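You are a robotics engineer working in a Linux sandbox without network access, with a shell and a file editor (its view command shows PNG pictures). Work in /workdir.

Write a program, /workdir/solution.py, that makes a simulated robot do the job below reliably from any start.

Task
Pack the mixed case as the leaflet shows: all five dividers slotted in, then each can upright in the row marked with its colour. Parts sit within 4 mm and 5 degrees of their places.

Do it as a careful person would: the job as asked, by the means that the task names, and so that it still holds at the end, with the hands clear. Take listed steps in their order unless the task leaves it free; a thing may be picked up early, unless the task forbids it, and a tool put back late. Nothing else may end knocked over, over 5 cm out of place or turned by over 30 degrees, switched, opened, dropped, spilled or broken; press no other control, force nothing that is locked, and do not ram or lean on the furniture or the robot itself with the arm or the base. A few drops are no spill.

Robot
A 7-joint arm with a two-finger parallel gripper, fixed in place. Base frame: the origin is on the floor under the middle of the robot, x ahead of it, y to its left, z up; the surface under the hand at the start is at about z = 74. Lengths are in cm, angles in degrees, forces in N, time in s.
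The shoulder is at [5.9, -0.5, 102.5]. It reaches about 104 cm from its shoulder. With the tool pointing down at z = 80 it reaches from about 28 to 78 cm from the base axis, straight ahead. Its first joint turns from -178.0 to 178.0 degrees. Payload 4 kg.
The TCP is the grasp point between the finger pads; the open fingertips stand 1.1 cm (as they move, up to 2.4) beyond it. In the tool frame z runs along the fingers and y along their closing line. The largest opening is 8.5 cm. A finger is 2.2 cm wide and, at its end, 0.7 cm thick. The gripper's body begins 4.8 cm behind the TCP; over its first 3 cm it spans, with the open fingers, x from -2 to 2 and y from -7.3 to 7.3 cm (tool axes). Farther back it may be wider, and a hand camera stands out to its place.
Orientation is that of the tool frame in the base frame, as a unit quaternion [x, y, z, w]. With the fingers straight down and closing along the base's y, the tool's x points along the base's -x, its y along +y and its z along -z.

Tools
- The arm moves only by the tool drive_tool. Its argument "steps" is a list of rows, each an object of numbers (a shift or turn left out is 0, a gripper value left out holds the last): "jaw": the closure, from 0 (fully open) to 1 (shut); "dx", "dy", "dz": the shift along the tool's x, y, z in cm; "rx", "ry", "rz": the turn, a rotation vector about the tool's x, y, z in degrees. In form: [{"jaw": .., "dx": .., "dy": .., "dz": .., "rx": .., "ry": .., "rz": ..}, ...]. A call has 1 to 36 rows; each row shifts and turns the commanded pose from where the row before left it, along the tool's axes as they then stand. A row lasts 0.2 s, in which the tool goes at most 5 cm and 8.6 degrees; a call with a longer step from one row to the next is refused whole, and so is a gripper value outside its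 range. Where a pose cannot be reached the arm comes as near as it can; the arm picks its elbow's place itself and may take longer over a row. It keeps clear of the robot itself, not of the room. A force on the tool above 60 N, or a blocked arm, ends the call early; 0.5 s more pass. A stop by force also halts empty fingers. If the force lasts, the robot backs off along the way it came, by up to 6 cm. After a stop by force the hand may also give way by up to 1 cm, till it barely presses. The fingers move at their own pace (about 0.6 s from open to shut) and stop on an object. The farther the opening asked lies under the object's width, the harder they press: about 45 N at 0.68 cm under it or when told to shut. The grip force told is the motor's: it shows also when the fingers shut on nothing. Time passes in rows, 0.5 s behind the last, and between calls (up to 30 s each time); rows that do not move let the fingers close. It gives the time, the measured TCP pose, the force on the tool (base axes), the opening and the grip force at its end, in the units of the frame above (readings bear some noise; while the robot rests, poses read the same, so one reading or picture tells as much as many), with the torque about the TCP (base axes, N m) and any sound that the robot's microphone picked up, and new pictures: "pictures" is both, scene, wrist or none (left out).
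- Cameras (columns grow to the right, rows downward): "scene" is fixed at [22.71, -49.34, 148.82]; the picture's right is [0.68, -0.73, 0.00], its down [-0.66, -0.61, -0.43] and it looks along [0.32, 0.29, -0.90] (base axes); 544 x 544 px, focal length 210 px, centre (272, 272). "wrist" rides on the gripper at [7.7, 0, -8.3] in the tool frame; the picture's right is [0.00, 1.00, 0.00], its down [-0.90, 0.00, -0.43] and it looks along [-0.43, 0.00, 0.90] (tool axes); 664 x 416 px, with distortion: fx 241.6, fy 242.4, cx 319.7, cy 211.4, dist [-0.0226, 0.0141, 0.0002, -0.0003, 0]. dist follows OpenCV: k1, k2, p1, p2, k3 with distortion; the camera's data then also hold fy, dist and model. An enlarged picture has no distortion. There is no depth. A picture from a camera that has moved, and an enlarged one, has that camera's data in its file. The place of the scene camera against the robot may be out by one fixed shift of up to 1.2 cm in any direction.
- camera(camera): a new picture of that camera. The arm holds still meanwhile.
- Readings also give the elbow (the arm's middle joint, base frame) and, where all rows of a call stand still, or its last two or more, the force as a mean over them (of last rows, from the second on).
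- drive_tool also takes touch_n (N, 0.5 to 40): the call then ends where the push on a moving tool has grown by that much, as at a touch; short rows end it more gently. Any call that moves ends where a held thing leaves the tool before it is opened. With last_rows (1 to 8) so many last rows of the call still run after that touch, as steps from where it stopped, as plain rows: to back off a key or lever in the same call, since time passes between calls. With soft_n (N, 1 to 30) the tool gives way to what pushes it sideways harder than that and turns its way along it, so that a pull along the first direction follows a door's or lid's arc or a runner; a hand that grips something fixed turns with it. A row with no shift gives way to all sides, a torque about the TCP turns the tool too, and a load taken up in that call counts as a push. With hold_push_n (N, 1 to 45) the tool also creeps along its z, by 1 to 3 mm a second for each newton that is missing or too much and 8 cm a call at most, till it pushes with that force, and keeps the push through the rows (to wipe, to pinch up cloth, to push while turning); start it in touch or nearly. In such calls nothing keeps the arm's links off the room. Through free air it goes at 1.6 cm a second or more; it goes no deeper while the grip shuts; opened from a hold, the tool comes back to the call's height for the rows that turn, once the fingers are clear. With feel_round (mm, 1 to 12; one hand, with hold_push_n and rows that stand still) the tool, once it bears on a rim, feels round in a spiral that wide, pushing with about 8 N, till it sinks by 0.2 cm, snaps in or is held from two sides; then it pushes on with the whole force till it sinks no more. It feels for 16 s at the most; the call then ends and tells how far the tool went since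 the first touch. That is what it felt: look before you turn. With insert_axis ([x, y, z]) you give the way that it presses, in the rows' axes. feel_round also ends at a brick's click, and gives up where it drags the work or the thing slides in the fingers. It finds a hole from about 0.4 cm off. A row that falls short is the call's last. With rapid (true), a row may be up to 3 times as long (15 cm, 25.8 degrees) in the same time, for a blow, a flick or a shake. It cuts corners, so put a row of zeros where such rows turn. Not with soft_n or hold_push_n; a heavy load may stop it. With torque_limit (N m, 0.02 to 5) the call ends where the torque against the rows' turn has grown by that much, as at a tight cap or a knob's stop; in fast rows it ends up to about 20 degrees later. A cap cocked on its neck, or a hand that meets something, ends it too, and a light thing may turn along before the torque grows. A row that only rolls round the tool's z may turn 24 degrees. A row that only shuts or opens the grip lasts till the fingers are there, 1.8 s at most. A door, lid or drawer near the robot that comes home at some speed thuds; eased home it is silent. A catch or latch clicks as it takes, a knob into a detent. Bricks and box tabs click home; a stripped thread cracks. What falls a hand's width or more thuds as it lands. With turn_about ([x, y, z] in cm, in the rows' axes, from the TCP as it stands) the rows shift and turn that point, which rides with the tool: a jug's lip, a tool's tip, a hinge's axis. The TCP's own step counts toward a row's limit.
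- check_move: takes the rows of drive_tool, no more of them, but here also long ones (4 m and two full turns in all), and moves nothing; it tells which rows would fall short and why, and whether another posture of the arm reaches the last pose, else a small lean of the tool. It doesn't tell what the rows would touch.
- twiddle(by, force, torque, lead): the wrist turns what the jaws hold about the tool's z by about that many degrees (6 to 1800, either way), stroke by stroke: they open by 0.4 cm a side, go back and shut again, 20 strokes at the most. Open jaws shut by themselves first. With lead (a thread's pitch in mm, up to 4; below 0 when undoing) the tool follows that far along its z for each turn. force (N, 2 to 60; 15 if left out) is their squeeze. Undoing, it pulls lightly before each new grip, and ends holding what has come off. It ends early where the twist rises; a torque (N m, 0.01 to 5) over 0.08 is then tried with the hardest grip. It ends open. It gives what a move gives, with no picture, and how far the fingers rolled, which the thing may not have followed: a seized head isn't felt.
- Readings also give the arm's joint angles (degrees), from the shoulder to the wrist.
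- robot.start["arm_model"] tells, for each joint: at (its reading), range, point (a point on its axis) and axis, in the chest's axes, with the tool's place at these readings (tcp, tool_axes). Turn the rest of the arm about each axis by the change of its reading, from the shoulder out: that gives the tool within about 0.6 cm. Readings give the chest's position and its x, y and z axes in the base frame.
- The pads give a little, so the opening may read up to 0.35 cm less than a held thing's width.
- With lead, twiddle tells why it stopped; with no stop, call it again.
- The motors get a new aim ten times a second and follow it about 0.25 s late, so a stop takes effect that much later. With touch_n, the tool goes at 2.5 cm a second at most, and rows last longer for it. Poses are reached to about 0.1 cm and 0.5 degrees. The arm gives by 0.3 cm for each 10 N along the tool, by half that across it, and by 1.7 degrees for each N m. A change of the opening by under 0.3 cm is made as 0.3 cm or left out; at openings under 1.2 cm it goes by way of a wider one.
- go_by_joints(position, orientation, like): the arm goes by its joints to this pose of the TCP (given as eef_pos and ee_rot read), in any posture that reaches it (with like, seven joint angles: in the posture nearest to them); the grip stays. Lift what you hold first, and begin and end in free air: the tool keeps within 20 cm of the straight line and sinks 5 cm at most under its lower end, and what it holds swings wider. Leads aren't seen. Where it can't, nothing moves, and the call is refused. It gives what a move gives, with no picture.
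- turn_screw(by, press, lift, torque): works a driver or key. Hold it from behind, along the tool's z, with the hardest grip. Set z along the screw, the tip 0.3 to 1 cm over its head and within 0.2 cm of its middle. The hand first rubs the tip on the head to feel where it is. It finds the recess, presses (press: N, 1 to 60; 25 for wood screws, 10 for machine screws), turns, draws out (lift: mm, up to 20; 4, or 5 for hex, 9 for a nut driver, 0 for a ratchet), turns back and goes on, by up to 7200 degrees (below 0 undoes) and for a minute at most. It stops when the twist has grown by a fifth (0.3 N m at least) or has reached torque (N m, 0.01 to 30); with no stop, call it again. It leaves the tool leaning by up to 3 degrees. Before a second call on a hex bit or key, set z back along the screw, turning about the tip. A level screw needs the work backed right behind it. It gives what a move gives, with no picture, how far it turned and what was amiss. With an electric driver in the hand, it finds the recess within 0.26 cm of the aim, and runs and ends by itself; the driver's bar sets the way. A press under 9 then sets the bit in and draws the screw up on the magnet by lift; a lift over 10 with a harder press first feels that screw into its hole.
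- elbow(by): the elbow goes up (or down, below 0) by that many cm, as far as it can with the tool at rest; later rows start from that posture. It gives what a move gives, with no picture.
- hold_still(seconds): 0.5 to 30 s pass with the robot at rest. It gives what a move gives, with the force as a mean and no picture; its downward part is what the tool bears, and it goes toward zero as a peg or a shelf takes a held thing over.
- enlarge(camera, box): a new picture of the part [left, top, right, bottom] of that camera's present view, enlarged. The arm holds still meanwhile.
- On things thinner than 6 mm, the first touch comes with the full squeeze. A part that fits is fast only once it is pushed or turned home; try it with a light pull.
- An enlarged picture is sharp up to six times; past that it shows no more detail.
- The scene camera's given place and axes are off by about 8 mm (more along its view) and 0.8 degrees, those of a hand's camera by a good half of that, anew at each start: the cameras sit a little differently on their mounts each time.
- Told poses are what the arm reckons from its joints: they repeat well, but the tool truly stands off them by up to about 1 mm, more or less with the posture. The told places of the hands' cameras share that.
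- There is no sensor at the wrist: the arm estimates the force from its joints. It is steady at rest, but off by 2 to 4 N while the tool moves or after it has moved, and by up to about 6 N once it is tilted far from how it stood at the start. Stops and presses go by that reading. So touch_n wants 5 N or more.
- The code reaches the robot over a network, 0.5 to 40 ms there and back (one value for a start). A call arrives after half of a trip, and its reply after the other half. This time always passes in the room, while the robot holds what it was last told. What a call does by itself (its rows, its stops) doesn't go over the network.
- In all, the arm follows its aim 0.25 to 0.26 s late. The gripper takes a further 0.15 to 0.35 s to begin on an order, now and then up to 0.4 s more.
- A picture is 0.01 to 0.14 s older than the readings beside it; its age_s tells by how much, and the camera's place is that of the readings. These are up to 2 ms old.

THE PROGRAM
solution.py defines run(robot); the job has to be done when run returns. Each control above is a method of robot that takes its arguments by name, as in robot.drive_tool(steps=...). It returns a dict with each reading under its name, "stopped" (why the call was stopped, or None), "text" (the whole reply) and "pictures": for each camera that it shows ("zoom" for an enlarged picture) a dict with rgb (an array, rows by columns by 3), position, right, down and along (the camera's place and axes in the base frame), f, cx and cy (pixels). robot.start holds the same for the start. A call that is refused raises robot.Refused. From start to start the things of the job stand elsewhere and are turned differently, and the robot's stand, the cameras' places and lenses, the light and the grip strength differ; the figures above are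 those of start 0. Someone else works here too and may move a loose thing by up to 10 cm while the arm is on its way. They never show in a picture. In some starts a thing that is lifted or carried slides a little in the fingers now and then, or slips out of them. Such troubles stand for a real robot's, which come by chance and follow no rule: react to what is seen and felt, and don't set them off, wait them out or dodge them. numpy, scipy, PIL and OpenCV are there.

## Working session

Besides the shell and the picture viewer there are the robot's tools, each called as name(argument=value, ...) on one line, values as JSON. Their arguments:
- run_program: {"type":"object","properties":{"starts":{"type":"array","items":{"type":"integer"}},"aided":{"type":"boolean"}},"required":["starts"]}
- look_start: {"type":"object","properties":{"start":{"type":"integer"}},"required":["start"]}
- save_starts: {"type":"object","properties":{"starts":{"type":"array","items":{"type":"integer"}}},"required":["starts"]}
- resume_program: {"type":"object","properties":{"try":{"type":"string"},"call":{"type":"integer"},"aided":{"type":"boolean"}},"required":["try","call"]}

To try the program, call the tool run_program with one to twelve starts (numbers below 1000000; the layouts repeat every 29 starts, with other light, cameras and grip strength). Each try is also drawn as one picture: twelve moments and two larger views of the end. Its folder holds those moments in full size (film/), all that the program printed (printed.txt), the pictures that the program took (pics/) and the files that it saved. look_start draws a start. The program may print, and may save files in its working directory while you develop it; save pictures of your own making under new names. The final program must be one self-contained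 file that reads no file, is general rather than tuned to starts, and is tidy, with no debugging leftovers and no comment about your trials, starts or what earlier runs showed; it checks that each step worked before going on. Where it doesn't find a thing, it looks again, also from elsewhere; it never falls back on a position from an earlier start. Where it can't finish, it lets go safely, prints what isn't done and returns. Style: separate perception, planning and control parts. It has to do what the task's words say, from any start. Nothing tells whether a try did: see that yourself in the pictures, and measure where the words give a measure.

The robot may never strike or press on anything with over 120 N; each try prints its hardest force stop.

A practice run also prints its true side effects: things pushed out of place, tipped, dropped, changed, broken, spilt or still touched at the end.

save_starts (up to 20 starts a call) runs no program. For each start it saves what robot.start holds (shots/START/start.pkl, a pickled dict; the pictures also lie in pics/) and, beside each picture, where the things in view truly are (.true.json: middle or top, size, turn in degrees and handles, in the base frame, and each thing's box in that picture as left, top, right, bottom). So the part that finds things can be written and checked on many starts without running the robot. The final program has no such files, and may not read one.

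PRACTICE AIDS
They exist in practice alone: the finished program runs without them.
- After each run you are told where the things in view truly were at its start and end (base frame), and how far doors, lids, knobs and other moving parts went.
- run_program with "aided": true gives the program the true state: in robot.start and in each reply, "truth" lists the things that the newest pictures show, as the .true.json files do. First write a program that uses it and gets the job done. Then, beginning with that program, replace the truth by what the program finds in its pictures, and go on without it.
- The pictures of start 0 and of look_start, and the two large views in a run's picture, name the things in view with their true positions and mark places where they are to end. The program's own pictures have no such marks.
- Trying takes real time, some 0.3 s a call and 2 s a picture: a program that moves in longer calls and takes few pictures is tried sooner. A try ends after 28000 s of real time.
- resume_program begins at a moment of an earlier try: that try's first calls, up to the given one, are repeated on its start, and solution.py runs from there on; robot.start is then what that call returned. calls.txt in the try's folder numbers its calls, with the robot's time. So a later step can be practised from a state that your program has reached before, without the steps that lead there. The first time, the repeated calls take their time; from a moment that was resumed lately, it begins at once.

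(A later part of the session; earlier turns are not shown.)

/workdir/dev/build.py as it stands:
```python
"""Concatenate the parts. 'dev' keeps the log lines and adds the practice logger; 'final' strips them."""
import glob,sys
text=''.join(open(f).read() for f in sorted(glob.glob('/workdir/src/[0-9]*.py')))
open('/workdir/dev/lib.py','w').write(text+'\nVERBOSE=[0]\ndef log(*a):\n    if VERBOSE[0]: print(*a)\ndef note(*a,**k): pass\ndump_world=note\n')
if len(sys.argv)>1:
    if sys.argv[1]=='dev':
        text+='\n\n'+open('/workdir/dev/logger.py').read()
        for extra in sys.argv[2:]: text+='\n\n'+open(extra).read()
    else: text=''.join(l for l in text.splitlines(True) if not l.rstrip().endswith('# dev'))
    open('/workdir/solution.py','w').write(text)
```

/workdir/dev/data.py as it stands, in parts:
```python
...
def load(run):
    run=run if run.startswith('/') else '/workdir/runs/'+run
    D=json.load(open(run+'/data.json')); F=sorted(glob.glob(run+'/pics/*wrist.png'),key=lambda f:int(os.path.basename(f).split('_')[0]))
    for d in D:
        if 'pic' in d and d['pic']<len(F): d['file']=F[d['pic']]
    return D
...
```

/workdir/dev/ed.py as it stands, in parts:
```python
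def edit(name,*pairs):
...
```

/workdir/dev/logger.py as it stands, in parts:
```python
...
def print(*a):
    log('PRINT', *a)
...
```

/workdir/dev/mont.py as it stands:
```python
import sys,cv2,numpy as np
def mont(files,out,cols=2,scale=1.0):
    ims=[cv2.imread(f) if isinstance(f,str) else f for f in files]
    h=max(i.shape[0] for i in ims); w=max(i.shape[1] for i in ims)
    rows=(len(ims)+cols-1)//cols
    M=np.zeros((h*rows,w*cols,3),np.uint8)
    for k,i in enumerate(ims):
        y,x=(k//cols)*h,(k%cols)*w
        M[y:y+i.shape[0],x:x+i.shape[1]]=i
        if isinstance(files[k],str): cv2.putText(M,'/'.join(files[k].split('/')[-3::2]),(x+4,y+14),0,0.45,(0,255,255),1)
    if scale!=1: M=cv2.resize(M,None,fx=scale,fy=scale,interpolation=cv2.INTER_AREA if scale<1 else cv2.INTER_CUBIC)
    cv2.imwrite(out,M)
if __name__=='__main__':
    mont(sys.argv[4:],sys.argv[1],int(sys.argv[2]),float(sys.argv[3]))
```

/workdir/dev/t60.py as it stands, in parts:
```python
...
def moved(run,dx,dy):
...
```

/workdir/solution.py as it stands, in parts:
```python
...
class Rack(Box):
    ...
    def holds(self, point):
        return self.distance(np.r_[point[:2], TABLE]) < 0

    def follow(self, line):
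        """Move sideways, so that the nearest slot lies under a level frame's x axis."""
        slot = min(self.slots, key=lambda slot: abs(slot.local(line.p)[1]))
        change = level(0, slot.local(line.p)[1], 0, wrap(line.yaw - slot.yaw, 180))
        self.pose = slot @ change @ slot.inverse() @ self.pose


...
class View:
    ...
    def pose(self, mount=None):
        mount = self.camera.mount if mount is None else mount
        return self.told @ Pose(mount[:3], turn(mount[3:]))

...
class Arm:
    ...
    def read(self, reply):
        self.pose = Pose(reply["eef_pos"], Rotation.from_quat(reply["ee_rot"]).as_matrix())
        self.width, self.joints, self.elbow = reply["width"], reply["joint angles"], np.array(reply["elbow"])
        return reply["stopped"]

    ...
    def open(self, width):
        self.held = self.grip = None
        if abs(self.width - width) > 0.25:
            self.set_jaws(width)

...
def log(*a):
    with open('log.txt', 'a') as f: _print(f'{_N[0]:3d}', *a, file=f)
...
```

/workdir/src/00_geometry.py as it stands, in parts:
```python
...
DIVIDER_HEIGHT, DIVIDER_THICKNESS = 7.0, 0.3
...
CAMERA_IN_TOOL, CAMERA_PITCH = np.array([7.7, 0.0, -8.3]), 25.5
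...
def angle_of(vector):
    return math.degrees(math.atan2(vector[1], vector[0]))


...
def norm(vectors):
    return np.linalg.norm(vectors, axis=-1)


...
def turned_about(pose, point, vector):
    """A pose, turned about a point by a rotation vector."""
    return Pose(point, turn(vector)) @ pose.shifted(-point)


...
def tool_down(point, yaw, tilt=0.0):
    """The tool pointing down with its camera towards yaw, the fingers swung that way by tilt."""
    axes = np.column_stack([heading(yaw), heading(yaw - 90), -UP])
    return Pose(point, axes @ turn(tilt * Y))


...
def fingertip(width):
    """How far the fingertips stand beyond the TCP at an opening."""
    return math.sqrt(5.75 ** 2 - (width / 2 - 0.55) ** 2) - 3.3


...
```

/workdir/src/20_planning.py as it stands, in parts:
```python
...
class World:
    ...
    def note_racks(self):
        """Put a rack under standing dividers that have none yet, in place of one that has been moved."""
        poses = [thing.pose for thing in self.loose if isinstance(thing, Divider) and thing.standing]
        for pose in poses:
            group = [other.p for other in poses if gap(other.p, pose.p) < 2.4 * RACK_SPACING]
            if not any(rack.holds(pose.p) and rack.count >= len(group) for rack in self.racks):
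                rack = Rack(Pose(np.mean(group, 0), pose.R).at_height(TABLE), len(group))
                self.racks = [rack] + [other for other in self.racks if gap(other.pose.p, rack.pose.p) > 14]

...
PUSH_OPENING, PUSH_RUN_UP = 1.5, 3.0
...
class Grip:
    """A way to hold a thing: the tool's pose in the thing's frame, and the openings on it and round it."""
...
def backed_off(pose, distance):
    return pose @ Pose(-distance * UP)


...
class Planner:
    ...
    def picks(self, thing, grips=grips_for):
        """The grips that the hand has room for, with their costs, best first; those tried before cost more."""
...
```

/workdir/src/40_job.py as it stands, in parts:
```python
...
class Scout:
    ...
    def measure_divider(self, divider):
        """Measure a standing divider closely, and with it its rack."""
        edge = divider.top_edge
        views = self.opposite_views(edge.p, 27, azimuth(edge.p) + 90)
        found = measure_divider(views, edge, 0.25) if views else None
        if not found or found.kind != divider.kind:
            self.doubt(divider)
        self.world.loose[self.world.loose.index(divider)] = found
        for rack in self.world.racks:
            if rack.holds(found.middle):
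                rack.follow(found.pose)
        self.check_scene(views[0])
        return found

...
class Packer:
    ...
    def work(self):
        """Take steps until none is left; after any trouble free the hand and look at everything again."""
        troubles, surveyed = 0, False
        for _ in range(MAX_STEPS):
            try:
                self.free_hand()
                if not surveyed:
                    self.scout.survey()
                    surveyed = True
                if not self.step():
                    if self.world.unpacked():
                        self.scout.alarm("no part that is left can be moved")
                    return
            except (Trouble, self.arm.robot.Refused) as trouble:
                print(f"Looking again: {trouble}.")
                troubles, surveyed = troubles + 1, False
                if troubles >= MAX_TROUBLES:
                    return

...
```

```bash
cd /workdir/dev; for r in 020_start29 020_start34 020_start36 020_start44 023_start68 024_start95; do echo $r; grep -E "pick.*can.*-> \[[^]]* 89.7 *\]|PRINT" ../runs/$r/log.txt | sed 's/grip.*->/->/' | cut -c1-100; done; rm -f /tmp/m.png; python3 - <<'EOF'
from data import *
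D=load('025_start103')
for d in D:
    if 245<=d['n']<=250 and 'call' in d: print(d['n'],d['force'],d['ft_torque'],d['stopped'])
P=[p for p in D if 'file' in p and 251<=p['n']<=260]
cv2.imwrite('/tmp/m.png',np.vstack([cv2.imread(p['file']) for p in P[:2]]))
EOF
```

```text
020_start29
281  pick red can [ 72.1  -50.32  89.7 ] -> [ 65.82 -45.47  89.7 ] [0. 0. 1.] (array([  0., -36.,   
343  pick black can [ 60.37 -56.65  89.7 ] -> [ 59.82 -48.47  89.7 ] [0. 0. 1.] (array([-20.78, -12.
372 PRINT The case is packed.
020_start34
 43 PRINT Looking again: the long divider slipped out of the fingers.
249 PRINT Looking again: the blue can does not go in.
290  pick blue can [67.03 32.25 77.15] -> [59.6  35.08 89.7 ] [0. 0. 1.] (array([-30.  , -51.96,   0
313 PRINT Looking again: the blue can does not go in.
485 PRINT The case is packed.
020_start36
290  pick red can [ 75.82 -38.95  89.7 ] -> [ 69.15 -34.9   89.7 ] [0. 0. 1.] (array([-12.  , -20.78
353 PRINT Looking again: the black can is not where it was seen.
432 PRINT Looking again: the arm did not arrive (out of reach).
476 PRINT The case is packed.
020_start44
308  pick black can [ 63.82 -58.65  89.7 ] -> [ 55.12 -57.07  89.7 ] [0. 0. 1.] (array([-12.  , -20.
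338  pick black can [ 42.67 -69.27  89.7 ] -> [ 43.12 -60.07  89.7 ] [0. 0. 1.] (array([-24.,   0., 
358 PRINT Looking again: the black can slipped out of the fingers.
404 PRINT The case is packed.
023_start68
192 PRINT Looking again: the orange can slipped out of the fingers.
389 PRINT The case is packed.
024_start95
192 PRINT Looking again: the orange can slipped out of the fingers.
394 PRINT The case is packed.
245 [1.5, 1.1, 3.4] [0.09, 0.33, 0.16] None
246 [1.0, 0.9, -1.3] [0.02, 0.02, 0.17] None
247 [-0.9, 4.3, 0.0] [0.45, 0.15, -0.37] None
248 [0.1, -0.6, 0.1] [0.27, 0.19, 0.06] None
249 [0.1, -0.3, -0.8] [0.12, 0.19, 0.06] None
250 [-1.1, -0.5, -1.8] [0.08, 0.15, 0.04] None
```

```bash
cd /workdir/dev; cat > tmp_e.py <<'EOF'
from ed import edit
edit('20_planning.py',
('''        """Put a rack under standing dividers that have none yet, in place of one that has been moved."""''',
 '''        """Line the racks up with their dividers; those that have none get one, in place of one that was moved."""'''),
('''            if not any(rack.holds(pose.p) and rack.count >= len(group) for rack in self.racks):
                rack = Rack''','''            rack = next((rack for rack in self.racks if rack.holds(pose.p) and rack.count >= len(group)), None)
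            if rack:
                rack.follow(pose)
            else:
                rack = Rack'''))
edit('40_job.py',
('''        for rack in self.world.racks:
            if rack.holds(found.middle):
                rack.follow(found.pose)
''','''        self.world.note_racks()
'''),
('''            except (Trouble, self.arm.robot.Refused) as trouble:
''','''            except Exception as trouble:
                log(__import__("traceback").format_exc()) if not isinstance(trouble, Trouble) else None  # dev
'''))
EOF
python3 tmp_e.py; cd ..; python3 dev/build.py final; wc solution.py; awk 'length>120{print FILENAME": "FNR": "length}' solution.py; python3 -m pyflakes solution.py 2>&1 | head; python3 - <<'EOF'
import ast,re,collections
s=open('/workdir/solution.py').read(); t=ast.parse(s)
names=[n.name for n in ast.walk(t) if isinstance(n,(ast.FunctionDef,ast.ClassDef))]+[x.id for n in t.body if isinstance(n,ast.Assign) for g in n.targets for x in ast.walk(g) if isinstance(x,ast.Name)]
print([n for n in set(names) if len(re.findall(r'\b'+n+r'\b',s))<2 and not n.startswith('__')])
for f in ast.walk(t):
    if isinstance(f,ast.FunctionDef):
        st=collections.Counter(); ld=set()
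        for n in ast.walk(f):
            if isinstance(n,ast.Name): (ld.add(n.id) if isinstance(n.ctx,ast.Load) else st.update([n.id]))
        un=[k for k in list(st)+[a.arg for a in f.args.args] if k not in ld and k not in('_','self','cls')]
        if un: print(f.name,un)
print(re.findall(r'.*(?:log\(|note\(|dump_world|STAT|dev).*',s))
EOF
```

```text
  2380  13580 115861 solution.py
solution.py: 664: 123
solution.py: 760: 127
solution.py: 931: 122
solution.py: 1137: 125
solution.py: 1455: 121
solution.py: 1638: 121
solution.py: 1673: 121
python3.13: No module named pyflakes
['CAMERA_PITCH']
scatter ['axes']
['    return np.log((colours[..., 0] + 10) / (colours[..., 2] + 10))', '    images = [np.log(whiteness(cv2.GaussianBlur(view.rgb, (3, 3), 0.8))) for view in views]', '    colours = np.log(view.colours(points) + 10)', '    brightness = np.log(view.rgb.min(-1) + 10)', '    lighter = np.log((middle[..., 0] + 10) / (np.max(sides, 0)[..., 0] + 10))', '    darker = np.log((np.minimum(near[..., 0], far[..., 0]) + 10) / (middle[..., 0] + 10))', '             for values in (warmth(colours), np.log(colours[..., 0] + 10))]', '        strips = np.log(view.colours(points) + 10)']
```

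```bash
cd /workdir && awk 'length>120 {print FILENAME": "FNR": "$0}' src/*.py; grep -n "CAMERA_PITCH" src/*.py; grep -n "def scatter" -A28 src/*.py; grep -n "scatter(" src/*.py; wc -l src/*.py solution.py
```

```text
src/10_perception.py: 397:         weights.append(np.isfinite(share[0]) * np.interp(slant, [0, 0.1, 0.5, 1.0, 1.6], [0.02, 0.05, 0.5, 0.4, 0]) + 1e-6)
src/10_perception.py: 494:     covered = np.cumsum(np.nan_to_num(np.clip(cover / max(np.nanmedian(cover[np.abs(stations) < 8]), 0.2), 0, 1) - 0.5)) * step
src/10_perception.py: 507:     STAT.append((line, share, sharpness, np.diff(sorted(max(o[0] for o in options if o[2] == k) for k in DIVIDER_LENGTH))[0])) if "STAT" in globals() else None  # dev
src/10_perception.py: 667:         middles = point + lengthwise[..., 0] * random.uniform(-half, half, (count, 1)) + random.normal(0, 1.8, (count, 3))
src/20_planning.py: 129:     return 22 + 2 * slack < bend < 110 - min(slack, 0) and abs(yaw - angle_of(arm)) < 140 - 0.3 * norm(swing) - min(slack, 0)
src/20_planning.py: 447:             grips += [Grip(pose, DIVIDER_THICKNESS, opening, 2.0, 0.1 * abs(offset) + 0.06 * abs(angle), raising=raising)
src/20_planning.py: 630:         for (cost, grip), target, swivel in itertools.product(self.picks(divider, corner_grips), targets, (60, 80, 100)):
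src/20_planning.py: 665:             tool = backed_off(turned_about(tool_down(tip, angle_of(shift) + change), tip, lean), fingertip(PUSH_OPENING))
src/30_control.py: 64:             log("   at", self.pose.p, "err", self.pose.p - poses[-1].p, round(angle_between(self.pose, poses[-1]), 1), "w", self.width, (stopped or "")[:60])  # dev
src/40_job.py: 78:         log("survey", world.case.p[:2], round(world.case.yaw, 2), self.arm.camera.mount, world.leaflet and world.leaflet.pose.p, [int(place.done) for place in world.places], "strays", [(thing.name, thing.middle) for thing in world.strays()], "missing", [part.name for part in world.unpacked(world.loose)])  # dev
src/40_job.py: 154:         log(" examine", found.name, round(score, 2), found.middle, "yaw", round(found.pose.yaw), "tilt", round(180 - lean_of(found.pose)), len(views))  # dev
src/40_job.py: 155:         dump_world("examine", world, self.arm.camera, thing=found.name, pose=found.pose, guess=thing.pose, score=score, views=len(views))  # dev
src/40_job.py: 430:         log(" pick", move.way, thing.name, thing.pose.p, "grip", grip.pose.p, grip.width, round(grip.opening, 1), grip.grazing, round(grip.cost, 2), "tool", swing_and_yaw(grip.on(thing)), "->", move.pose.p, move.pose.R[2], swing_and_yaw(move.pose @ grip.pose))  # dev
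src/40_job.py: 482:             log(" PROBE", round(shift, 2), round(heights[-1], 2), round((arm.pose.p - tipped.p) @ pose.R[:, 1], 2))  # dev
src/00_geometry.py:54:CAMERA_IN_TOOL, CAMERA_PITCH = np.array([7.7, 0.0, -8.3]), 25.5
src/10_perception.py:638:    def scatter(self, middles, axes, size, count):
src/10_perception.py-639-        """Random poses round each given one, which move its outline by about the given size."""
src/10_perception.py-640-        levers = np.array([4.0, 11.0, 11.0] if isinstance(self.part, Divider) else [6.0, 6.0, np.inf])
src/10_perception.py-641-        steps = size * self.random.normal(size=(2, len(middles), count, 3))
src/10_perception.py-642-        return middles[:, None] + steps[0], steps[1] / levers
src/10_perception.py-643-
src/10_perception.py-644-    def climb(self, middles, axes, spread):
src/10_perception.py-645-        """Improve each of the poses step by step; gives the best one's score and the part in that pose."""
src/10_perception.py-646-        rows = np.arange(len(middles))[:, None]
src/10_perception.py-647-        for size in np.geomspace(spread, 0.05, 32):
src/10_perception.py-648-            places, turns = self.scatter(middles, axes, size, 64)
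src/10_perception.py-649-            turned = np.repeat(axes, 64, 0) @ Rotation.from_rotvec(turns.reshape(-1, 3)).as_matrix()
src/10_perception.py-650-            scores = self.scores(places.reshape(-1, 3), turned, np.clip(size, 0.25, 1.5))
src/10_perception.py-651-            best = np.argsort(-scores.reshape(len(middles), -1))[:, :6]
src/10_perception.py-652-            middles = places[rows, best].mean(1)
src/10_perception.py-653-            axes = axes @ Rotation.from_rotvec(turns[rows, best].mean(1)).as_matrix()
src/10_perception.py-654-        scores = self.scores(middles, axes, 0.5)
src/10_perception.py-655-        k = scores.argmax()
src/10_perception.py-656-        return scores[k], self.part.at(Pose(middles[k] - axes[k] @ self.centre, axes[k]))
src/10_perception.py-657-
src/10_perception.py-658-    def near(self, point, start=None):
src/10_perception.py-659-        """The best pose that touches a point, most likely a level one; a pose to start from may be given too."""
src/10_perception.py-660-        self.map_room(point)
src/10_perception.py-661-        count, random = 12000, self.random
src/10_perception.py-662-        angles = random.uniform(-180, 180, (count, 3))
src/10_perception.py-663-        angles[:, 1] = np.clip(8 * random.standard_cauchy(count), -90, 90)
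src/10_perception.py-664-        lengthwise = Rotation.from_euler("ZYX", angles, degrees=True).as_matrix()
src/10_perception.py-665-        axes = lengthwise if isinstance(self.part, Divider) else lengthwise @ turn(90 * Y)
src/10_perception.py-666-        half = 0.4 * np.ptp(self.part.outline, axis=0).max()
src/10_perception.py:638:    def scatter(self, middles, axes, size, count):
src/10_perception.py:648:            places, turns = self.scatter(middles, axes, size, 64)
   270 src/00_geometry.py
   745 src/10_perception.py
   721 src/20_planning.py
   155 src/30_control.py
   521 src/40_job.py
  2380 solution.py
  4792 total
```

```bash
cd /workdir && sed -n 394,398p src/10_perception.py; sed -n 490,497p src/10_perception.py; sed -n 124,130p src/20_planning.py; sed -n 445,449p src/20_planning.py; sed -n 626,634p src/20_planning.py; sed -n 662,668p src/20_planning.py; sed -n 50,58p src/00_geometry.py; cat dev/ed.py
```

```text
        share = np.array([mean_seen(view.shows(colour, shoulder), least=6) for colour in COLOURS])
        shares.append(np.nan_to_num(share))
        slant = gap(towards, 0 * UP) / towards[2]
        weights.append(np.isfinite(share[0]) * np.interp(slant, [0, 0.1, 0.5, 1.0, 1.6], [0.02, 0.05, 0.5, 0.4, 0]) + 1e-6)
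    return np.average(shares, 0, weights)
    line, share = trace_line(views, line, 10)
    step = 0.05
    stations = np.arange(-22, 22, step)
    cover = mean_seen(line_evidence(views, line, stations, np.zeros(1), edge_evidence))[:, 0]
    covered = np.cumsum(np.nan_to_num(np.clip(cover / max(np.nanmedian(cover[np.abs(stations) < 8]), 0.2), 0, 1) - 0.5)) * step
    points = line.place(lattice(stations, [-0.6, 0, 0.6], [0])).reshape(-1, 3, 3)
    left, middle, right = np.clip(warmth(np.moveaxis([view.colours(points) for view in views], 2, 0)), -0.5, 0.6)
    presence = mean_seen(middle - np.minimum(left, right))
        return False
    drop = math.degrees(math.acos((length ** 2 + FOREARM ** 2 - UPPER_ARM ** 2) / (2 * length * FOREARM)))
    forearm = turn(drop * heading(angle_of(arm) + 90)) @ arm / length
    bend = math.degrees(math.acos(np.clip(forearm @ pose.R[:, 2], -1, 1)))
    swing, yaw = swing_and_yaw(pose)
    return 22 + 2 * slack < bend < 110 - min(slack, 0) and abs(yaw - angle_of(arm)) < 140 - 0.3 * norm(swing) - min(slack, 0)

        if angle == 0 or (side * divider.pose.R[2, 2] < 0.1 and divider.pose.R[2] @ raising.p > 0.2 * swing):
            opening = min(2.4 + 2 * swing, MAX_OPENING)
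            grips += [Grip(pose, DIVIDER_THICKNESS, opening, 2.0, 0.1 * abs(offset) + 0.06 * abs(angle), raising=raising)
                      for pose, offset in poses]
    return grips
        targets = [target for target in self.slots(on_end=False)
                   if target.rack.holds(foot) and abs(target.pose.local(foot)[1]) < RACK_SPACING / 2
                   and target.pose.R[:, 1] @ divider.pose.R[:, 1] > 0.9 and self.is_free(target)]
        best = np.inf, None
        for (cost, grip), target, swivel in itertools.product(self.picks(divider, corner_grips), targets, (60, 80, 100)):
            cost += target.cost + 0.02 * swivel
            for pose, tool in tipping(divider.at(target.pose), target.rack, grip, swivel)[::-3]:
                if cost >= best[0] or not fits_hand(divider, pose.inverse() @ tool) or self.in_the_way(pose):
                    break
        itself, best = Obstacles([self.thing]), (np.inf, None)
        leans = [lean * heading(angle_of(shift) + side) for lean in (15, 30, -15, -30) for side in (0, 90)]
        for lean, change in itertools.product([0 * UP] + leans, range(0, 360, 90)):
            tool = backed_off(turned_about(tool_down(tip, angle_of(shift) + change), tip, lean), fingertip(PUSH_OPENING))
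            cost = 0.03 * norm(lean) + crowding(itself, tool, (PUSH_OPENING,), 0.2)
            for share in np.linspace(0, 1 + 2 / norm(shift), 4):
                if cost < best[0]:
SHOULDER = np.array([6.0, 0.0, 102.5])
UPPER_ARM, FOREARM, WRIST_TO_TCP = 42.1, 31.4, 30.95
WRIST_RANGE = (25.7, 72.3)
MAX_OPENING = 8.5
CAMERA_IN_TOOL, CAMERA_PITCH = np.array([7.7, 0.0, -8.3]), 25.5


def heading(angle):
    return np.array([math.cos(math.radians(angle)), math.sin(math.radians(angle)), 0.0])
def edit(name,*pairs):
    p='/workdir/src/'+name; s=open(p).read()
    for a,b in pairs:
        if isinstance(a,tuple):
            i=s.index(a[0]); j=s.index(a[1],i) if a[1] else len(s); s=s[:i]+b+s[j:]
        else:
            assert s.count(a)==1,(name,a,s.count(a)); s=s.replace(a,b)
    open(p,'w').write(s)
```

```bash
cd /workdir/dev && cat > tmp_e.py <<'EOF'
from ed import edit
edit('00_geometry.py',("CAMERA_IN_TOOL, CAMERA_PITCH = np.array([7.7, 0.0, -8.3]), 25.5","CAMERA_IN_TOOL = np.array([7.7, 0.0, -8.3])"))
edit('10_perception.py',
("def scatter(self, middles, axes, size, count):","def scatter(self, middles, size, count):"),
("self.scatter(middles, axes, size, 64)","self.scatter(middles, size, 64)"),
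("""        weights.append(np.isfinite(share[0]) * np.interp(slant, [0, 0.1, 0.5, 1.0, 1.6], [0.02, 0.05, 0.5, 0.4, 0]) + 1e-6)
""","""        weight = np.interp(slant, [0, 0.1, 0.5, 1.0, 1.6], [0.02, 0.05, 0.5, 0.4, 0])
        weights.append(np.isfinite(share[0]) * weight + 1e-6)
"""),
("""    covered = np.cumsum(np.nan_to_num(np.clip(cover / max(np.nanmedian(cover[np.abs(stations) < 8]), 0.2), 0, 1) - 0.5)) * step
""","""    full = max(np.nanmedian(cover[np.abs(stations) < 8]), 0.2)
    covered = np.cumsum(np.nan_to_num(np.clip(cover / full, 0, 1) - 0.5)) * step
"""),
("""        middles = point + lengthwise[..., 0] * random.uniform(-half, half, (count, 1)) + random.normal(0, 1.8, (count, 3))
""","""        middles = point + lengthwise[..., 0] * random.uniform(-half, half, (count, 1))
        middles += random.normal(0, 1.8, (count, 3))
"""))
edit('20_planning.py',
("""    return 22 + 2 * slack < bend < 110 - min(slack, 0) and abs(yaw - angle_of(arm)) < 140 - 0.3 * norm(swing) - min(slack, 0)
""","""    leeway = max(-slack, 0)
    return 22 + 2 * slack < bend < 110 + leeway and abs(yaw - angle_of(arm)) < 140 - 0.3 * norm(swing) + leeway
"""),
("""            grips += [Grip(pose, DIVIDER_THICKNESS, opening, 2.0, 0.1 * abs(offset) + 0.06 * abs(angle), raising=raising)
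                      for pose, offset in poses]
""","""            grips += [Grip(pose, DIVIDER_THICKNESS, opening, 2.0, 0.1 * abs(offset) + 0.06 * abs(angle),
                           raising=raising) for pose, offset in poses]
"""),
("""        for (cost, grip), target, swivel in itertools.product(self.picks(divider, corner_grips), targets, (60, 80, 100)):
""","""        picks = self.picks(divider, corner_grips)
        for (cost, grip), target, swivel in itertools.product(picks, targets, (60, 80, 100)):
"""),
("""            tool = backed_off(turned_about(tool_down(tip, angle_of(shift) + change), tip, lean), fingertip(PUSH_OPENING))
""","""            tool = turned_about(tool_down(tip, angle_of(shift) + change), tip, lean)
            tool = backed_off(tool, fingertip(PUSH_OPENING))
"""))
EOF
python3 tmp_e.py && cd .. && grep -n CAMERA_PITCH dev/*.py | head -3; python3 dev/build.py && python3 dev/build.py final && awk 'length>120' solution.py | wc -l; python3 -m pyflakes solution.py 2>&1 | head; python3 -c "import solution"; cp -r src dev/src_v6
```

```text
dev/lib.py:54:CAMERA_IN_TOOL, CAMERA_PITCH = np.array([7.7, 0.0, -8.3]), 25.5
dev/tmp_e.py:2:edit('00_geometry.py',("CAMERA_IN_TOOL, CAMERA_PITCH = np.array([7.7, 0.0, -8.3]), 25.5","CAMERA_IN_TOOL = np.array([7.7, 0.0, -8.3])"))
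0
python3.13: No module named pyflakes
```

run_program(starts=[106,116,117,118,119,120,121,122,123,124])

```text
start 106: the program ran to its end; ended at 727 s after 345 calls; force stops 0; side effects: none; picture: runs/026_start106/film.png
truly, at the start (base frame, cm): can case middle [39.9, -6.2, 77.9], turned -92.0 degrees; long divider middle [40.5, 16.9, 78.3], turned 0.0 degrees; long divider middle [40.5, 13.5, 78.3], turned 0.0 degrees; short divider middle [43.7, -27.0, 78.3], turned 3.0 degrees; short divider middle [43.8, -30.4, 78.3], turned 3.0 degrees; short divider middle [44.0, -33.8, 78.3], turned 3.0 degrees; pale ale can middle [29.5, 44.6, 81.8], turned 100.0 degrees; pale ale can middle [40.2, 39.6, 81.8], turned 158.0 degrees; pale ale can middle [54.5, 39.9, 81.8], turned 72.0 degrees; lager can middle [28.3, 27.3, 81.8], turned 43.0 degrees; lager can middle [45.6, 23.5, 81.8], turned -89.0 degrees; lager can middle [60.2, 27.1, 81.8], turned 157.0 degrees; red ale can middle [30.7, -41.0, 81.8], turned 4.0 degrees; red ale can middle [59.1, -52.2, 81.8], turned -26.0 degrees; red ale can middle [59.9, -41.8, 81.8], turned 13.0 degrees; stout can middle [36.9, -53.0, 81.8], turned -73.0 degrees
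truly, at the end (base frame, cm): can case middle [39.7, -6.7, 77.9], turned -92.0 degrees; long divider middle [36.1, -6.5, 77.9], turned 88.0 degrees; long divider middle [43.3, -6.8, 77.9], turned 88.0 degrees; short divider middle [39.8, -6.6, 77.9], turned -2.0 degrees; short divider middle [39.5, -13.9, 77.9], turned -2.0 degrees; short divider middle [40.0, 0.6, 77.9], turned -2.0 degrees; pale ale can middle [47.4, 3.8, 82.2], turned 98.0 degrees; pale ale can middle [40.0, 4.3, 82.2], turned 156.0 degrees; pale ale can middle [32.9, 4.3, 82.2], turned 85.0 degrees; lager can middle [47.0, -3.4, 82.2], turned 41.0 degrees; lager can middle [39.8, -3.1, 82.2], turned -91.0 degrees; lager can middle [32.6, -2.9, 82.2], turned 155.0 degrees; red ale can middle [46.7, -10.6, 82.2], turned 2.0 degrees; red ale can middle [32.3, -10.2, 82.2], turned 62.0 degrees; red ale can middle [39.6, -10.2, 82.2], turned 11.0 degrees; stout can middle [32.0, -17.3, 82.2], turned -75.0 degrees
The case is packed.

start 116: the program ran to its end; ended at 785 s after 379 calls; force stops 0; side effects: none; picture: runs/026_start116/film.png
truly, at the start (base frame, cm): can case middle [45.8, -11.0, 77.9], turned -88.0 degrees; long divider middle [42.7, 12.1, 78.3], turned -2.0 degrees; long divider middle [42.6, 8.7, 78.3], turned -2.0 degrees; short divider middle [46.0, -31.6, 78.3], turned 4.0 degrees; short divider middle [46.3, -35.0, 78.3], turned 4.0 degrees; short divider middle [46.5, -38.3, 78.3], turned 4.0 degrees; pale ale can middle [42.1, 32.5, 81.8], turned -33.0 degrees; pale ale can middle [66.2, 19.3, 81.8], turned 133.0 degrees; pale ale can middle [55.0, 44.0, 81.8], turned 104.0 degrees; lager can middle [32.7, 20.7, 81.8], turned -129.0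 degrees; lager can middle [53.8, 23.2, 81.8], turned -99.0 degrees; lager can middle [64.1, 1.2, 81.8], turned -39.0 degrees; red ale can middle [38.7, -49.2, 81.8], turned -92.0 degrees; red ale can middle [51.4, -47.4, 81.8], turned 177.0 degrees; red ale can middle [72.2, -50.4, 81.8], turned -111.0 degrees; stout can middle [36.1, -63.7, 81.8], turned -2.0 degrees
truly, at the end (base frame, cm): can case middle [46.1, -10.6, 77.9], turned -88.0 degrees; long divider middle [42.5, -10.7, 77.9], turned -88.0 degrees; long divider middle [49.8, -10.4, 77.9], turned -88.0 degrees; short divider middle [46.1, -10.5, 77.9], turned 2.0 degrees; short divider middle [46.4, -17.7, 77.9], turned 2.0 degrees; short divider middle [45.9, -3.3, 77.9], turned -178.0 degrees; pale ale can middle [53.1, 0.4, 82.2], turned -71.0 degrees; pale ale can middle [45.7, 0.2, 82.2], turned 135.0 degrees; pale ale can middle [38.6, -0.1, 82.2], turned 121.0 degrees; lager can middle [53.2, -6.5, 82.2], turned -126.0 degrees; lager can middle [46.2, -6.8, 82.2], turned -97.0 degrees; lager can middle [38.8, -7.2, 82.2], turned -37.0 degrees; red ale can middle [39.0, -14.4, 82.2], turned -90.0 degrees; red ale can middle [46.3, -14.2, 82.2], turned 178.0 degrees; red ale can middle [53.6, -13.9, 82.2], turned -55.0 degrees; stout can middle [39.2, -21.7, 82.2], turned -34.0 degrees
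Looking again: the black can slipped out of the fingers.
The case is packed.

start 117: the program ran to its end; ended at 824 s after 400 calls; force stops 0; side effects: none; picture: runs/026_start117/film.png
truly, at the start (base frame, cm): can case middle [50.1, -6.1, 77.9], turned -172.0 degrees; long divider middle [49.7, 16.2, 78.3], turned -14.0 degrees; long divider middle [48.9, 12.9, 78.3], turned -14.0 degrees; short divider middle [45.5, -22.5, 78.3], turned -1.0 degrees; short divider middle [45.4, -25.9, 78.3], turned -1.0 degrees; short divider middle [45.4, -29.3, 78.3], turned -1.0 degrees; pale ale can middle [34.2, 40.8, 81.8], turned -102.0 degrees; pale ale can middle [44.2, 42.7, 81.8], turned 125.0 degrees; pale ale can middle [58.4, 43.7, 81.8], turned 39.0 degrees; lager can middle [34.9, 30.3, 81.8], turned -117.0 degrees; lager can middle [50.3, 31.5, 81.8], turned -84.0 degrees; lager can middle [71.6, 25.6, 81.8], turned 155.0 degrees; red ale can middle [32.5, -45.0, 81.8], turned 21.0 degrees; red ale can middle [45.8, -37.0, 81.8], turned -112.0 degrees; red ale can middle [67.4, -35.8, 81.8], turned 4.0 degrees; stout can middle [34.7, -56.2, 81.8], turned 164.0 degrees
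truly, at the end (base frame, cm): can case middle [50.1, -6.4, 77.9], turned -172.0 degrees; long divider middle [49.7, -2.8, 77.9], turned 8.0 degrees; long divider middle [50.6, -10.0, 77.9], turned 8.0 degrees; short divider middle [50.2, -6.4, 77.9], turned -82.0 degrees; short divider middle [43.1, -7.3, 77.9], turned -82.0 degrees; short divider middle [57.3, -5.4, 77.9], turned -82.0 degrees; pale ale can middle [60.0, 2.3, 82.2], turned -154.0 degrees; pale ale can middle [61.0, -5.2, 82.2], turned 52.0 degrees; pale ale can middle [61.9, -12.1, 82.2], turned 1.0 degrees; lager can middle [52.7, 1.2, 82.2], turned -125.0 degrees; lager can middle [53.9, -5.8, 82.2], turned -121.0 degrees; lager can middle [54.8, -13.1, 82.2], turned 148.0 degrees; red ale can middle [47.6, -14.1, 82.2], turned 9.0 degrees; red ale can middle [46.8, -6.9, 82.2], turned -118.0 degrees; red ale can middle [45.5, 0.3, 82.2], turned -3.0 degrees; stout can middle [39.4, -7.9, 82.2], turned 157.0 degrees
Looking again: the orange can slipped out of the fingers.
The case is packed.

start 118: the program ran to its end; ended at 762 s after 380 calls; force stops 0; side effects: none; picture: runs/026_start118/film.png
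truly, at the start (base frame, cm): can case middle [47.4, -12.0, 77.9], turned -91.0 degrees; long divider middle [57.0, 13.1, 78.3], turned 5.0 degrees; long divider middle [57.3, 9.7, 78.3], turned 5.0 degrees; short divider middle [45.2, -33.1, 78.3], turned -1.0 degrees; short divider middle [45.1, -36.5, 78.3], turned -1.0 degrees; short divider middle [45.1, -39.9, 78.3], turned -1.0 degrees; pale ale can middle [50.9, 35.6, 81.8], turned -105.0 degrees; pale ale can middle [38.0, 35.6, 81.8], turned 60.0 degrees; pale ale can middle [69.8, 24.2, 81.8], turned -95.0 degrees; lager can middle [38.8, 23.6, 81.8], turned -39.0 degrees; lager can middle [58.8, 21.3, 81.8], turned -113.0 degrees; lager can middle [65.4, -12.3, 81.8], turned 155.0 degrees; red ale can middle [39.0, -49.0, 81.8], turned -70.0 degrees; red ale can middle [49.1, -47.5, 81.8], turned -108.0 degrees; red ale can middle [70.0, -24.2, 81.8], turned 151.0 degrees; stout can middle [38.6, -62.8, 81.8], turned 161.0 degrees
truly, at the end (base frame, cm): can case middle [47.4, -12.5, 77.9], turned -91.0 degrees; long divider middle [43.8, -12.5, 77.9], turned 89.0 degrees; long divider middle [51.0, -12.5, 77.9], turned 90.0 degrees; short divider middle [47.4, -12.5, 77.9], turned -1.0 degrees; short divider middle [47.3, -19.8, 77.9], turned -1.0 degrees; short divider middle [47.4, -5.3, 77.9], turned -1.0 degrees; pale ale can middle [47.5, -1.8, 82.2], turned -105.0 degrees; pale ale can middle [54.8, -1.8, 82.2], turned 14.0 degrees; pale ale can middle [40.2, -1.6, 82.2], turned -95.0 degrees; lager can middle [40.3, -8.9, 82.2], turned -39.0 degrees; lager can middle [47.4, -8.7, 82.2], turned -114.0 degrees; lager can middle [54.4, -9.0, 82.2], turned 154.0 degrees; red ale can middle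 [40.2, -16.0, 82.2], turned -70.0 degrees; red ale can middle [47.3, -16.3, 82.2], turned -93.0 degrees; red ale can middle [54.5, -16.2, 82.2], turned 151.0 degrees; stout can middle [40.0, -23.3, 82.2], turned -124.0 degrees
Looking again: no part that is left can be moved.
The case is packed.

start 119: the program ran to its end; ended at 776 s after 354 calls; force stops 0; side effects: none; picture: runs/026_start119/film.png
truly, at the start (base frame, cm): can case middle [42.2, -7.2, 77.9], turned 4.0 degrees; long divider middle [49.8, 14.6, 78.3], turned 0.0 degrees; long divider middle [49.8, 11.2, 78.3], turned 0.0 degrees; short divider middle [42.0, -27.6, 78.3], turned 1.0 degrees; short divider middle [42.0, -31.0, 78.3], turned 1.0 degrees; short divider middle [42.1, -34.4, 78.3], turned 1.0 degrees; pale ale can middle [26.9, 42.9, 81.8], turned 57.0 degrees; pale ale can middle [44.1, 42.9, 81.8], turned 2.0 degrees; pale ale can middle [57.7, 35.3, 81.8], turned -43.0 degrees; lager can middle [28.4, 33.0, 81.8], turned -85.0 degrees; lager can middle [45.8, 29.0, 81.8], turned -4.0 degrees; lager can middle [57.4, 24.0, 81.8], turned 32.0 degrees; red ale can middle [27.7, -43.8, 81.8], turned -68.0 degrees; red ale can middle [42.0, -44.3, 81.8], turned -133.0 degrees; red ale can middle [60.0, -32.1, 81.8], turned 43.0 degrees; stout can middle [32.9, -54.3, 81.8], turned 172.0 degrees
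truly, at the end (base frame, cm): can case middle [42.5, -6.9, 77.9], turned 4.0 degrees; long divider middle [42.2, -3.3, 77.9], turned 4.0 degrees; long divider middle [42.7, -10.5, 77.9], turned 4.0 degrees; short divider middle [42.5, -6.9, 77.9], turned -86.0 degrees; short divider middle [35.4, -7.4, 77.9], turned -86.0 degrees; short divider middle [49.7, -6.3, 77.9], turned -86.0 degrees; pale ale can middle [32.3, -15.0, 82.2], turned 61.0 degrees; pale ale can middle [31.7, -7.7, 82.2], turned 6.0 degrees; pale ale can middle [31.2, -0.5, 82.2], turned -24.0 degrees; lager can middle [39.3, -14.2, 82.2], turned -79.0 degrees; lager can middle [38.8, -7.3, 82.2], turned 0.0 degrees; lager can middle [38.5, 0.0, 82.2], turned 6.0 degrees; red ale can middle [46.6, -13.8, 82.2], turned -65.0 degrees; red ale can middle [46.1, -6.8, 82.2], turned -128.0 degrees; red ale can middle [45.7, 0.5, 82.2], turned 48.0 degrees; stout can middle [52.8, 1.0, 82.2], turned 177.0 degrees
The case is packed.

start 120: the program ran to its end; ended at 899 s after 436 calls; force stops 0; side effects: none; picture: runs/026_start120/film.png
truly, at the start (base frame, cm): can case middle [44.0, 2.6, 77.9], turned -95.0 degrees; long divider middle [44.5, 29.8, 78.3], turned 5.0 degrees; long divider middle [44.8, 26.5, 78.3], turned 5.0 degrees; short divider middle [45.5, -17.4, 78.3], turned 0.0 degrees; short divider middle [45.5, -20.8, 78.3], turned 0.0 degrees; short divider middle [45.5, -24.2, 78.3], turned 0.0 degrees; pale ale can middle [34.1, 51.9, 81.8], turned -123.0 degrees; pale ale can middle [46.3, 49.5, 81.8], turned -19.0 degrees; pale ale can middle [76.2, 41.7, 81.8], turned 16.0 degrees; lager can middle [30.6, 37.2, 81.8], turned 149.0 degrees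; lager can middle [44.8, 39.3, 81.8], turned 97.0 degrees; lager can middle [65.2, 29.9, 81.8], turned 75.0 degrees; red ale can middle [33.7, -31.9, 81.8], turned -159.0 degrees; red ale can middle [63.9, -10.3, 81.8], turned 109.0 degrees; red ale can middle [66.9, -26.0, 81.8], turned -28.0 degrees; stout can middle [34.2, -43.3, 81.8], turned -74.0 degrees
truly, at the end (base frame, cm): can case middle [43.8, 2.6, 77.9], turned -94.0 degrees; long divider middle [40.2, 2.9, 77.9], turned 86.0 degrees; long divider middle [47.4, 2.3, 77.9], turned 85.0 degrees; short divider middle [43.8, 2.6, 77.9], turned -5.0 degrees; short divider middle [43.3, -4.5, 77.9], turned -5.0 degrees; short divider middle [44.4, 9.7, 77.9], turned -4.0 degrees; pale ale can middle [51.9, 12.6, 82.2], turned -129.0 degrees; pale ale can middle [44.7, 13.2, 82.2], turned -23.0 degrees; pale ale can middle [37.4, 13.9, 82.2], turned -63.0 degrees; lager can middle [51.4, 5.5, 82.2], turned 144.0 degrees; lager can middle [44.2, 6.2, 82.2], turned 119.0 degrees; lager can middle [36.8, 6.8, 82.2], turned 71.0 degrees; red ale can middle [50.7, -1.5, 82.2], turned -85.0 degrees; red ale can middle [43.4, -1.0, 82.2], turned 105.0 degrees; red ale can middle [36.2, -0.2, 82.2], turned -33.0 degrees; stout can middle [50.0, -8.8, 82.2], turned -79.0 degrees
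Looking again: the long divider slipped out of the fingers.
Looking again: the blue can slipped out of the fingers.
The case is packed.

start 121: the program ran to its end; ended at 777 s after 347 calls; force stops 0; side effects: none; picture: runs/026_start121/film.png
truly, at the start (base frame, cm): can case middle [57.2, 2.7, 77.9], turned -176.0 degrees; long divider middle [54.7, 22.0, 78.3], turned -1.0 degrees; long divider middle [54.6, 18.6, 78.3], turned -1.0 degrees; short divider middle [53.2, -15.3, 78.3], turned 1.0 degrees; short divider middle [53.2, -18.7, 78.3], turned 1.0 degrees; short divider middle [53.3, -22.1, 78.3], turned 1.0 degrees; pale ale can middle [39.5, 46.1, 81.8], turned -112.0 degrees; pale ale can middle [51.5, 40.7, 81.8], turned 110.0 degrees; pale ale can middle [65.8, 42.2, 81.8], turned -164.0 degrees; lager can middle [39.5, 31.7, 81.8], turned 8.0 degrees; lager can middle [50.6, 30.4, 81.8], turned -120.0 degrees; lager can middle [64.9, 30.8, 81.8], turned 158.0 degrees; red ale can middle [35.5, -35.0, 81.8], turned 163.0 degrees; red ale can middle [45.1, -36.3, 81.8], turned -3.0 degrees; red ale can middle [70.0, -18.4, 81.8], turned 69.0 degrees; stout can middle [37.6, -45.3, 81.8], turned 77.0 degrees
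truly, at the end (base frame, cm): can case middle [57.1, 2.7, 77.9], turned -175.0 degrees; long divider middle [56.8, 6.3, 77.9], turned 5.0 degrees; long divider middle [57.4, -0.9, 77.9], turned 5.0 degrees; short divider middle [57.0, 2.7, 77.9], turned -85.0 degrees; short divider middle [49.9, 2.1, 77.9], turned -85.0 degrees; short divider middle [64.3, 3.3, 77.9], turned -85.0 degrees; pale ale can middle [67.3, 10.8, 82.2], turned -107.0 degrees; pale ale can middle [67.9, 3.6, 82.2], turned 114.0 degrees; pale ale can middle [68.4, -3.7, 82.2], turned -159.0 degrees; lager can middle [59.9, 10.3, 82.2], turned 12.0 degrees; lager can middle [60.8, 2.9, 82.2], turned -116.0 degrees; lager can middle [61.2, -4.2, 82.2], turned 164.0 degrees; red ale can middle [52.7, 9.6, 82.2], turned 168.0 degrees; red ale can middle [53.4, 2.5, 82.2], turned 1.0 degrees; red ale can middle [54.0, -4.8, 82.2], turned 75.0 degrees; stout can middle [46.9, -5.5, 82.2], turned 82.0 degrees
The case is packed.

start 122: the program ran to its end; ended at 734 s after 353 calls; force stops 0; side effects: none; picture: runs/026_start122/film.png
truly, at the start (base frame, cm): can case middle [41.8, -2.2, 77.9], turned -92.0 degrees; long divider middle [46.2, 20.9, 78.3], turned 1.0 degrees; long divider middle [46.3, 17.5, 78.3], turned 1.0 degrees; short divider middle [49.8, -25.0, 78.3], turned -2.0 degrees; short divider middle [49.7, -28.4, 78.3], turned -2.0 degrees; short divider middle [49.6, -31.8, 78.3], turned -2.0 degrees; pale ale can middle [35.2, 52.3, 81.8], turned 58.0 degrees; pale ale can middle [36.6, 40.5, 81.8], turned 89.0 degrees; pale ale can middle [58.9, 41.3, 81.8], turned 43.0 degrees; lager can middle [38.2, 29.5, 81.8], turned -107.0 degrees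; lager can middle [54.1, 31.3, 81.8], turned -83.0 degrees; lager can middle [62.4, 4.3, 81.8], turned 94.0 degrees; red ale can middle [37.3, -43.1, 81.8], turned -80.0 degrees; red ale can middle [60.1, -47.4, 81.8], turned 70.0 degrees; red ale can middle [68.1, -29.9, 81.8], turned -151.0 degrees; stout can middle [37.4, -57.0, 81.8], turned 12.0 degrees
truly, at the end (base frame, cm): can case middle [41.7, -2.5, 77.9], turned -92.0 degrees; long divider middle [38.0, -2.3, 77.9], turned 88.0 degrees; long divider middle [45.3, -2.6, 77.9], turned 88.0 degrees; short divider middle [41.7, -2.5, 77.9], turned -2.0 degrees; short divider middle [41.4, -9.7, 77.9], turned -2.0 degrees; short divider middle [41.9, 4.8, 77.9], turned -2.0 degrees; pale ale can middle [42.2, 8.4, 82.2], turned 56.0 degrees; pale ale can middle [49.3, 8.2, 82.2], turned 88.0 degrees; pale ale can middle [35.0, 8.6, 82.2], turned 57.0 degrees; lager can middle [49.1, 0.9, 82.2], turned -109.0 degrees; lager can middle [34.6, 1.2, 82.2], turned -85.0 degrees; lager can middle [41.6, 1.3, 82.2], turned 92.0 degrees; red ale can middle [48.7, -6.2, 82.2], turned -82.0 degrees; red ale can middle [34.2, -6.0, 82.2], turned 143.0 degrees; red ale can middle [41.6, -6.1, 82.2], turned -152.0 degrees; stout can middle [34.1, -13.1, 82.2], turned 10.0 degrees
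The case is packed.

start 123: the program ran to its end; ended at 771 s after 352 calls; force stops 0; side effects: none; picture: runs/026_start123/film.png
truly, at the start (base frame, cm): can case middle [40.3, -3.1, 77.9], turned -88.0 degrees; long divider middle [44.7, 22.2, 78.3], turned -11.0 degrees; long divider middle [44.0, 18.9, 78.3], turned -11.0 degrees; short divider middle [45.5, -22.4, 78.3], turned 0.0 degrees; short divider middle [45.5, -25.8, 78.3], turned 0.0 degrees; short divider middle [45.5, -29.2, 78.3], turned 0.0 degrees; pale ale can middle [34.9, 46.2, 81.8], turned 67.0 degrees; pale ale can middle [45.6, 40.0, 81.8], turned 109.0 degrees; pale ale can middle [58.1, 46.4, 81.8], turned -148.0 degrees; lager can middle [33.4, 34.7, 81.8], turned -125.0 degrees; lager can middle [67.6, 28.8, 81.8], turned 116.0 degrees; lager can middle [60.2, 2.5, 81.8], turned -148.0 degrees; red ale can middle [31.3, -38.0, 81.8], turned 94.0 degrees; red ale can middle [48.5, -37.5, 81.8], turned -118.0 degrees; red ale can middle [75.8, -39.0, 81.8], turned -121.0 degrees; stout can middle [31.8, -56.6, 81.8], turned -137.0 degrees
truly, at the end (base frame, cm): can case middle [40.3, -2.7, 77.9], turned -89.0 degrees; long divider middle [36.7, -2.8, 77.9], turned -89.0 degrees; long divider middle [43.9, -2.7, 77.9], turned -89.0 degrees; short divider middle [40.3, -2.7, 77.9], turned 1.0 degrees; short divider middle [40.5, -9.9, 77.9], turned 1.0 degrees; short divider middle [40.2, 4.5, 77.9], turned 1.0 degrees; pale ale can middle [47.2, 8.2, 82.2], turned 68.0 degrees; pale ale can middle [40.1, 8.0, 82.2], turned 111.0 degrees; pale ale can middle [33.0, 7.8, 82.2], turned -102.0 degrees; lager can middle [47.4, 1.0, 82.2], turned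 -124.0 degrees; lager can middle [33.0, 0.6, 82.2], turned 117.0 degrees; lager can middle [40.3, 1.1, 82.2], turned -147.0 degrees; red ale can middle [47.5, -6.2, 82.2], turned 95.0 degrees; red ale can middle [40.2, -6.3, 82.2], turned -117.0 degrees; red ale can middle [33.2, -6.5, 82.2], turned -50.0 degrees; stout can middle [47.6, -13.2, 82.2], turned -136.0 degrees
The case is packed.

start 124: the program ran to its end; ended at 728 s after 347 calls; force stops 0; side effects: none; picture: runs/026_start124/film.png
truly, at the start (base frame, cm): can case middle [48.4, -2.1, 77.9], turned -83.0 degrees; long divider middle [50.5, 21.9, 78.3], turned 0.0 degrees; long divider middle [50.5, 18.5, 78.3], turned 0.0 degrees; short divider middle [51.0, -23.8, 78.3], turned -11.0 degrees; short divider middle [50.4, -27.1, 78.3], turned -11.0 degrees; short divider middle [49.8, -30.4, 78.3], turned -11.0 degrees; pale ale can middle [39.7, 40.2, 81.8], turned 77.0 degrees; pale ale can middle [50.0, 40.5, 81.8], turned -45.0 degrees; pale ale can middle [62.0, 36.4, 81.8], turned -155.0 degrees; lager can middle [50.4, 53.5, 81.8], turned -120.0 degrees; lager can middle [41.3, 29.6, 81.8], turned -101.0 degrees; lager can middle [67.7, 5.0, 81.8], turned 4.0 degrees; red ale can middle [39.7, -39.7, 81.8], turned -74.0 degrees; red ale can middle [51.5, -42.1, 81.8], turned -120.0 degrees; red ale can middle [66.2, -35.4, 81.8], turned -174.0 degrees; stout can middle [38.6, -59.1, 81.8], turned -174.0 degrees
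truly, at the end (base frame, cm): can case middle [48.1, -2.1, 77.9], turned -83.0 degrees; long divider middle [44.6, -2.5, 77.9], turned -83.0 degrees; long divider middle [51.7, -1.6, 77.9], turned -83.0 degrees; short divider middle [48.1, -2.1, 77.9], turned 7.0 degrees; short divider middle [49.1, -9.2, 77.9], turned 7.0 degrees; short divider middle [47.3, 5.1, 77.9], turned 7.0 degrees; pale ale can middle [54.1, 9.5, 82.2], turned 25.0 degrees; pale ale can middle [46.8, 8.8, 82.2], turned -38.0 degrees; pale ale can middle [39.6, 7.7, 82.2], turned -133.0 degrees; lager can middle [40.4, 0.5, 82.2], turned -113.0 degrees; lager can middle [54.9, 2.4, 82.2], turned -93.0 degrees; lager can middle [47.7, 1.6, 82.2], turned 11.0 degrees; red ale can middle [41.4, -6.7, 82.2], turned -67.0 degrees; red ale can middle [48.6, -5.7, 82.2], turned -113.0 degrees; red ale can middle [55.7, -4.7, 82.2], turned -147.0 degrees; stout can middle [42.2, -13.7, 82.2], turned -167.0 degrees
The case is packed.
```

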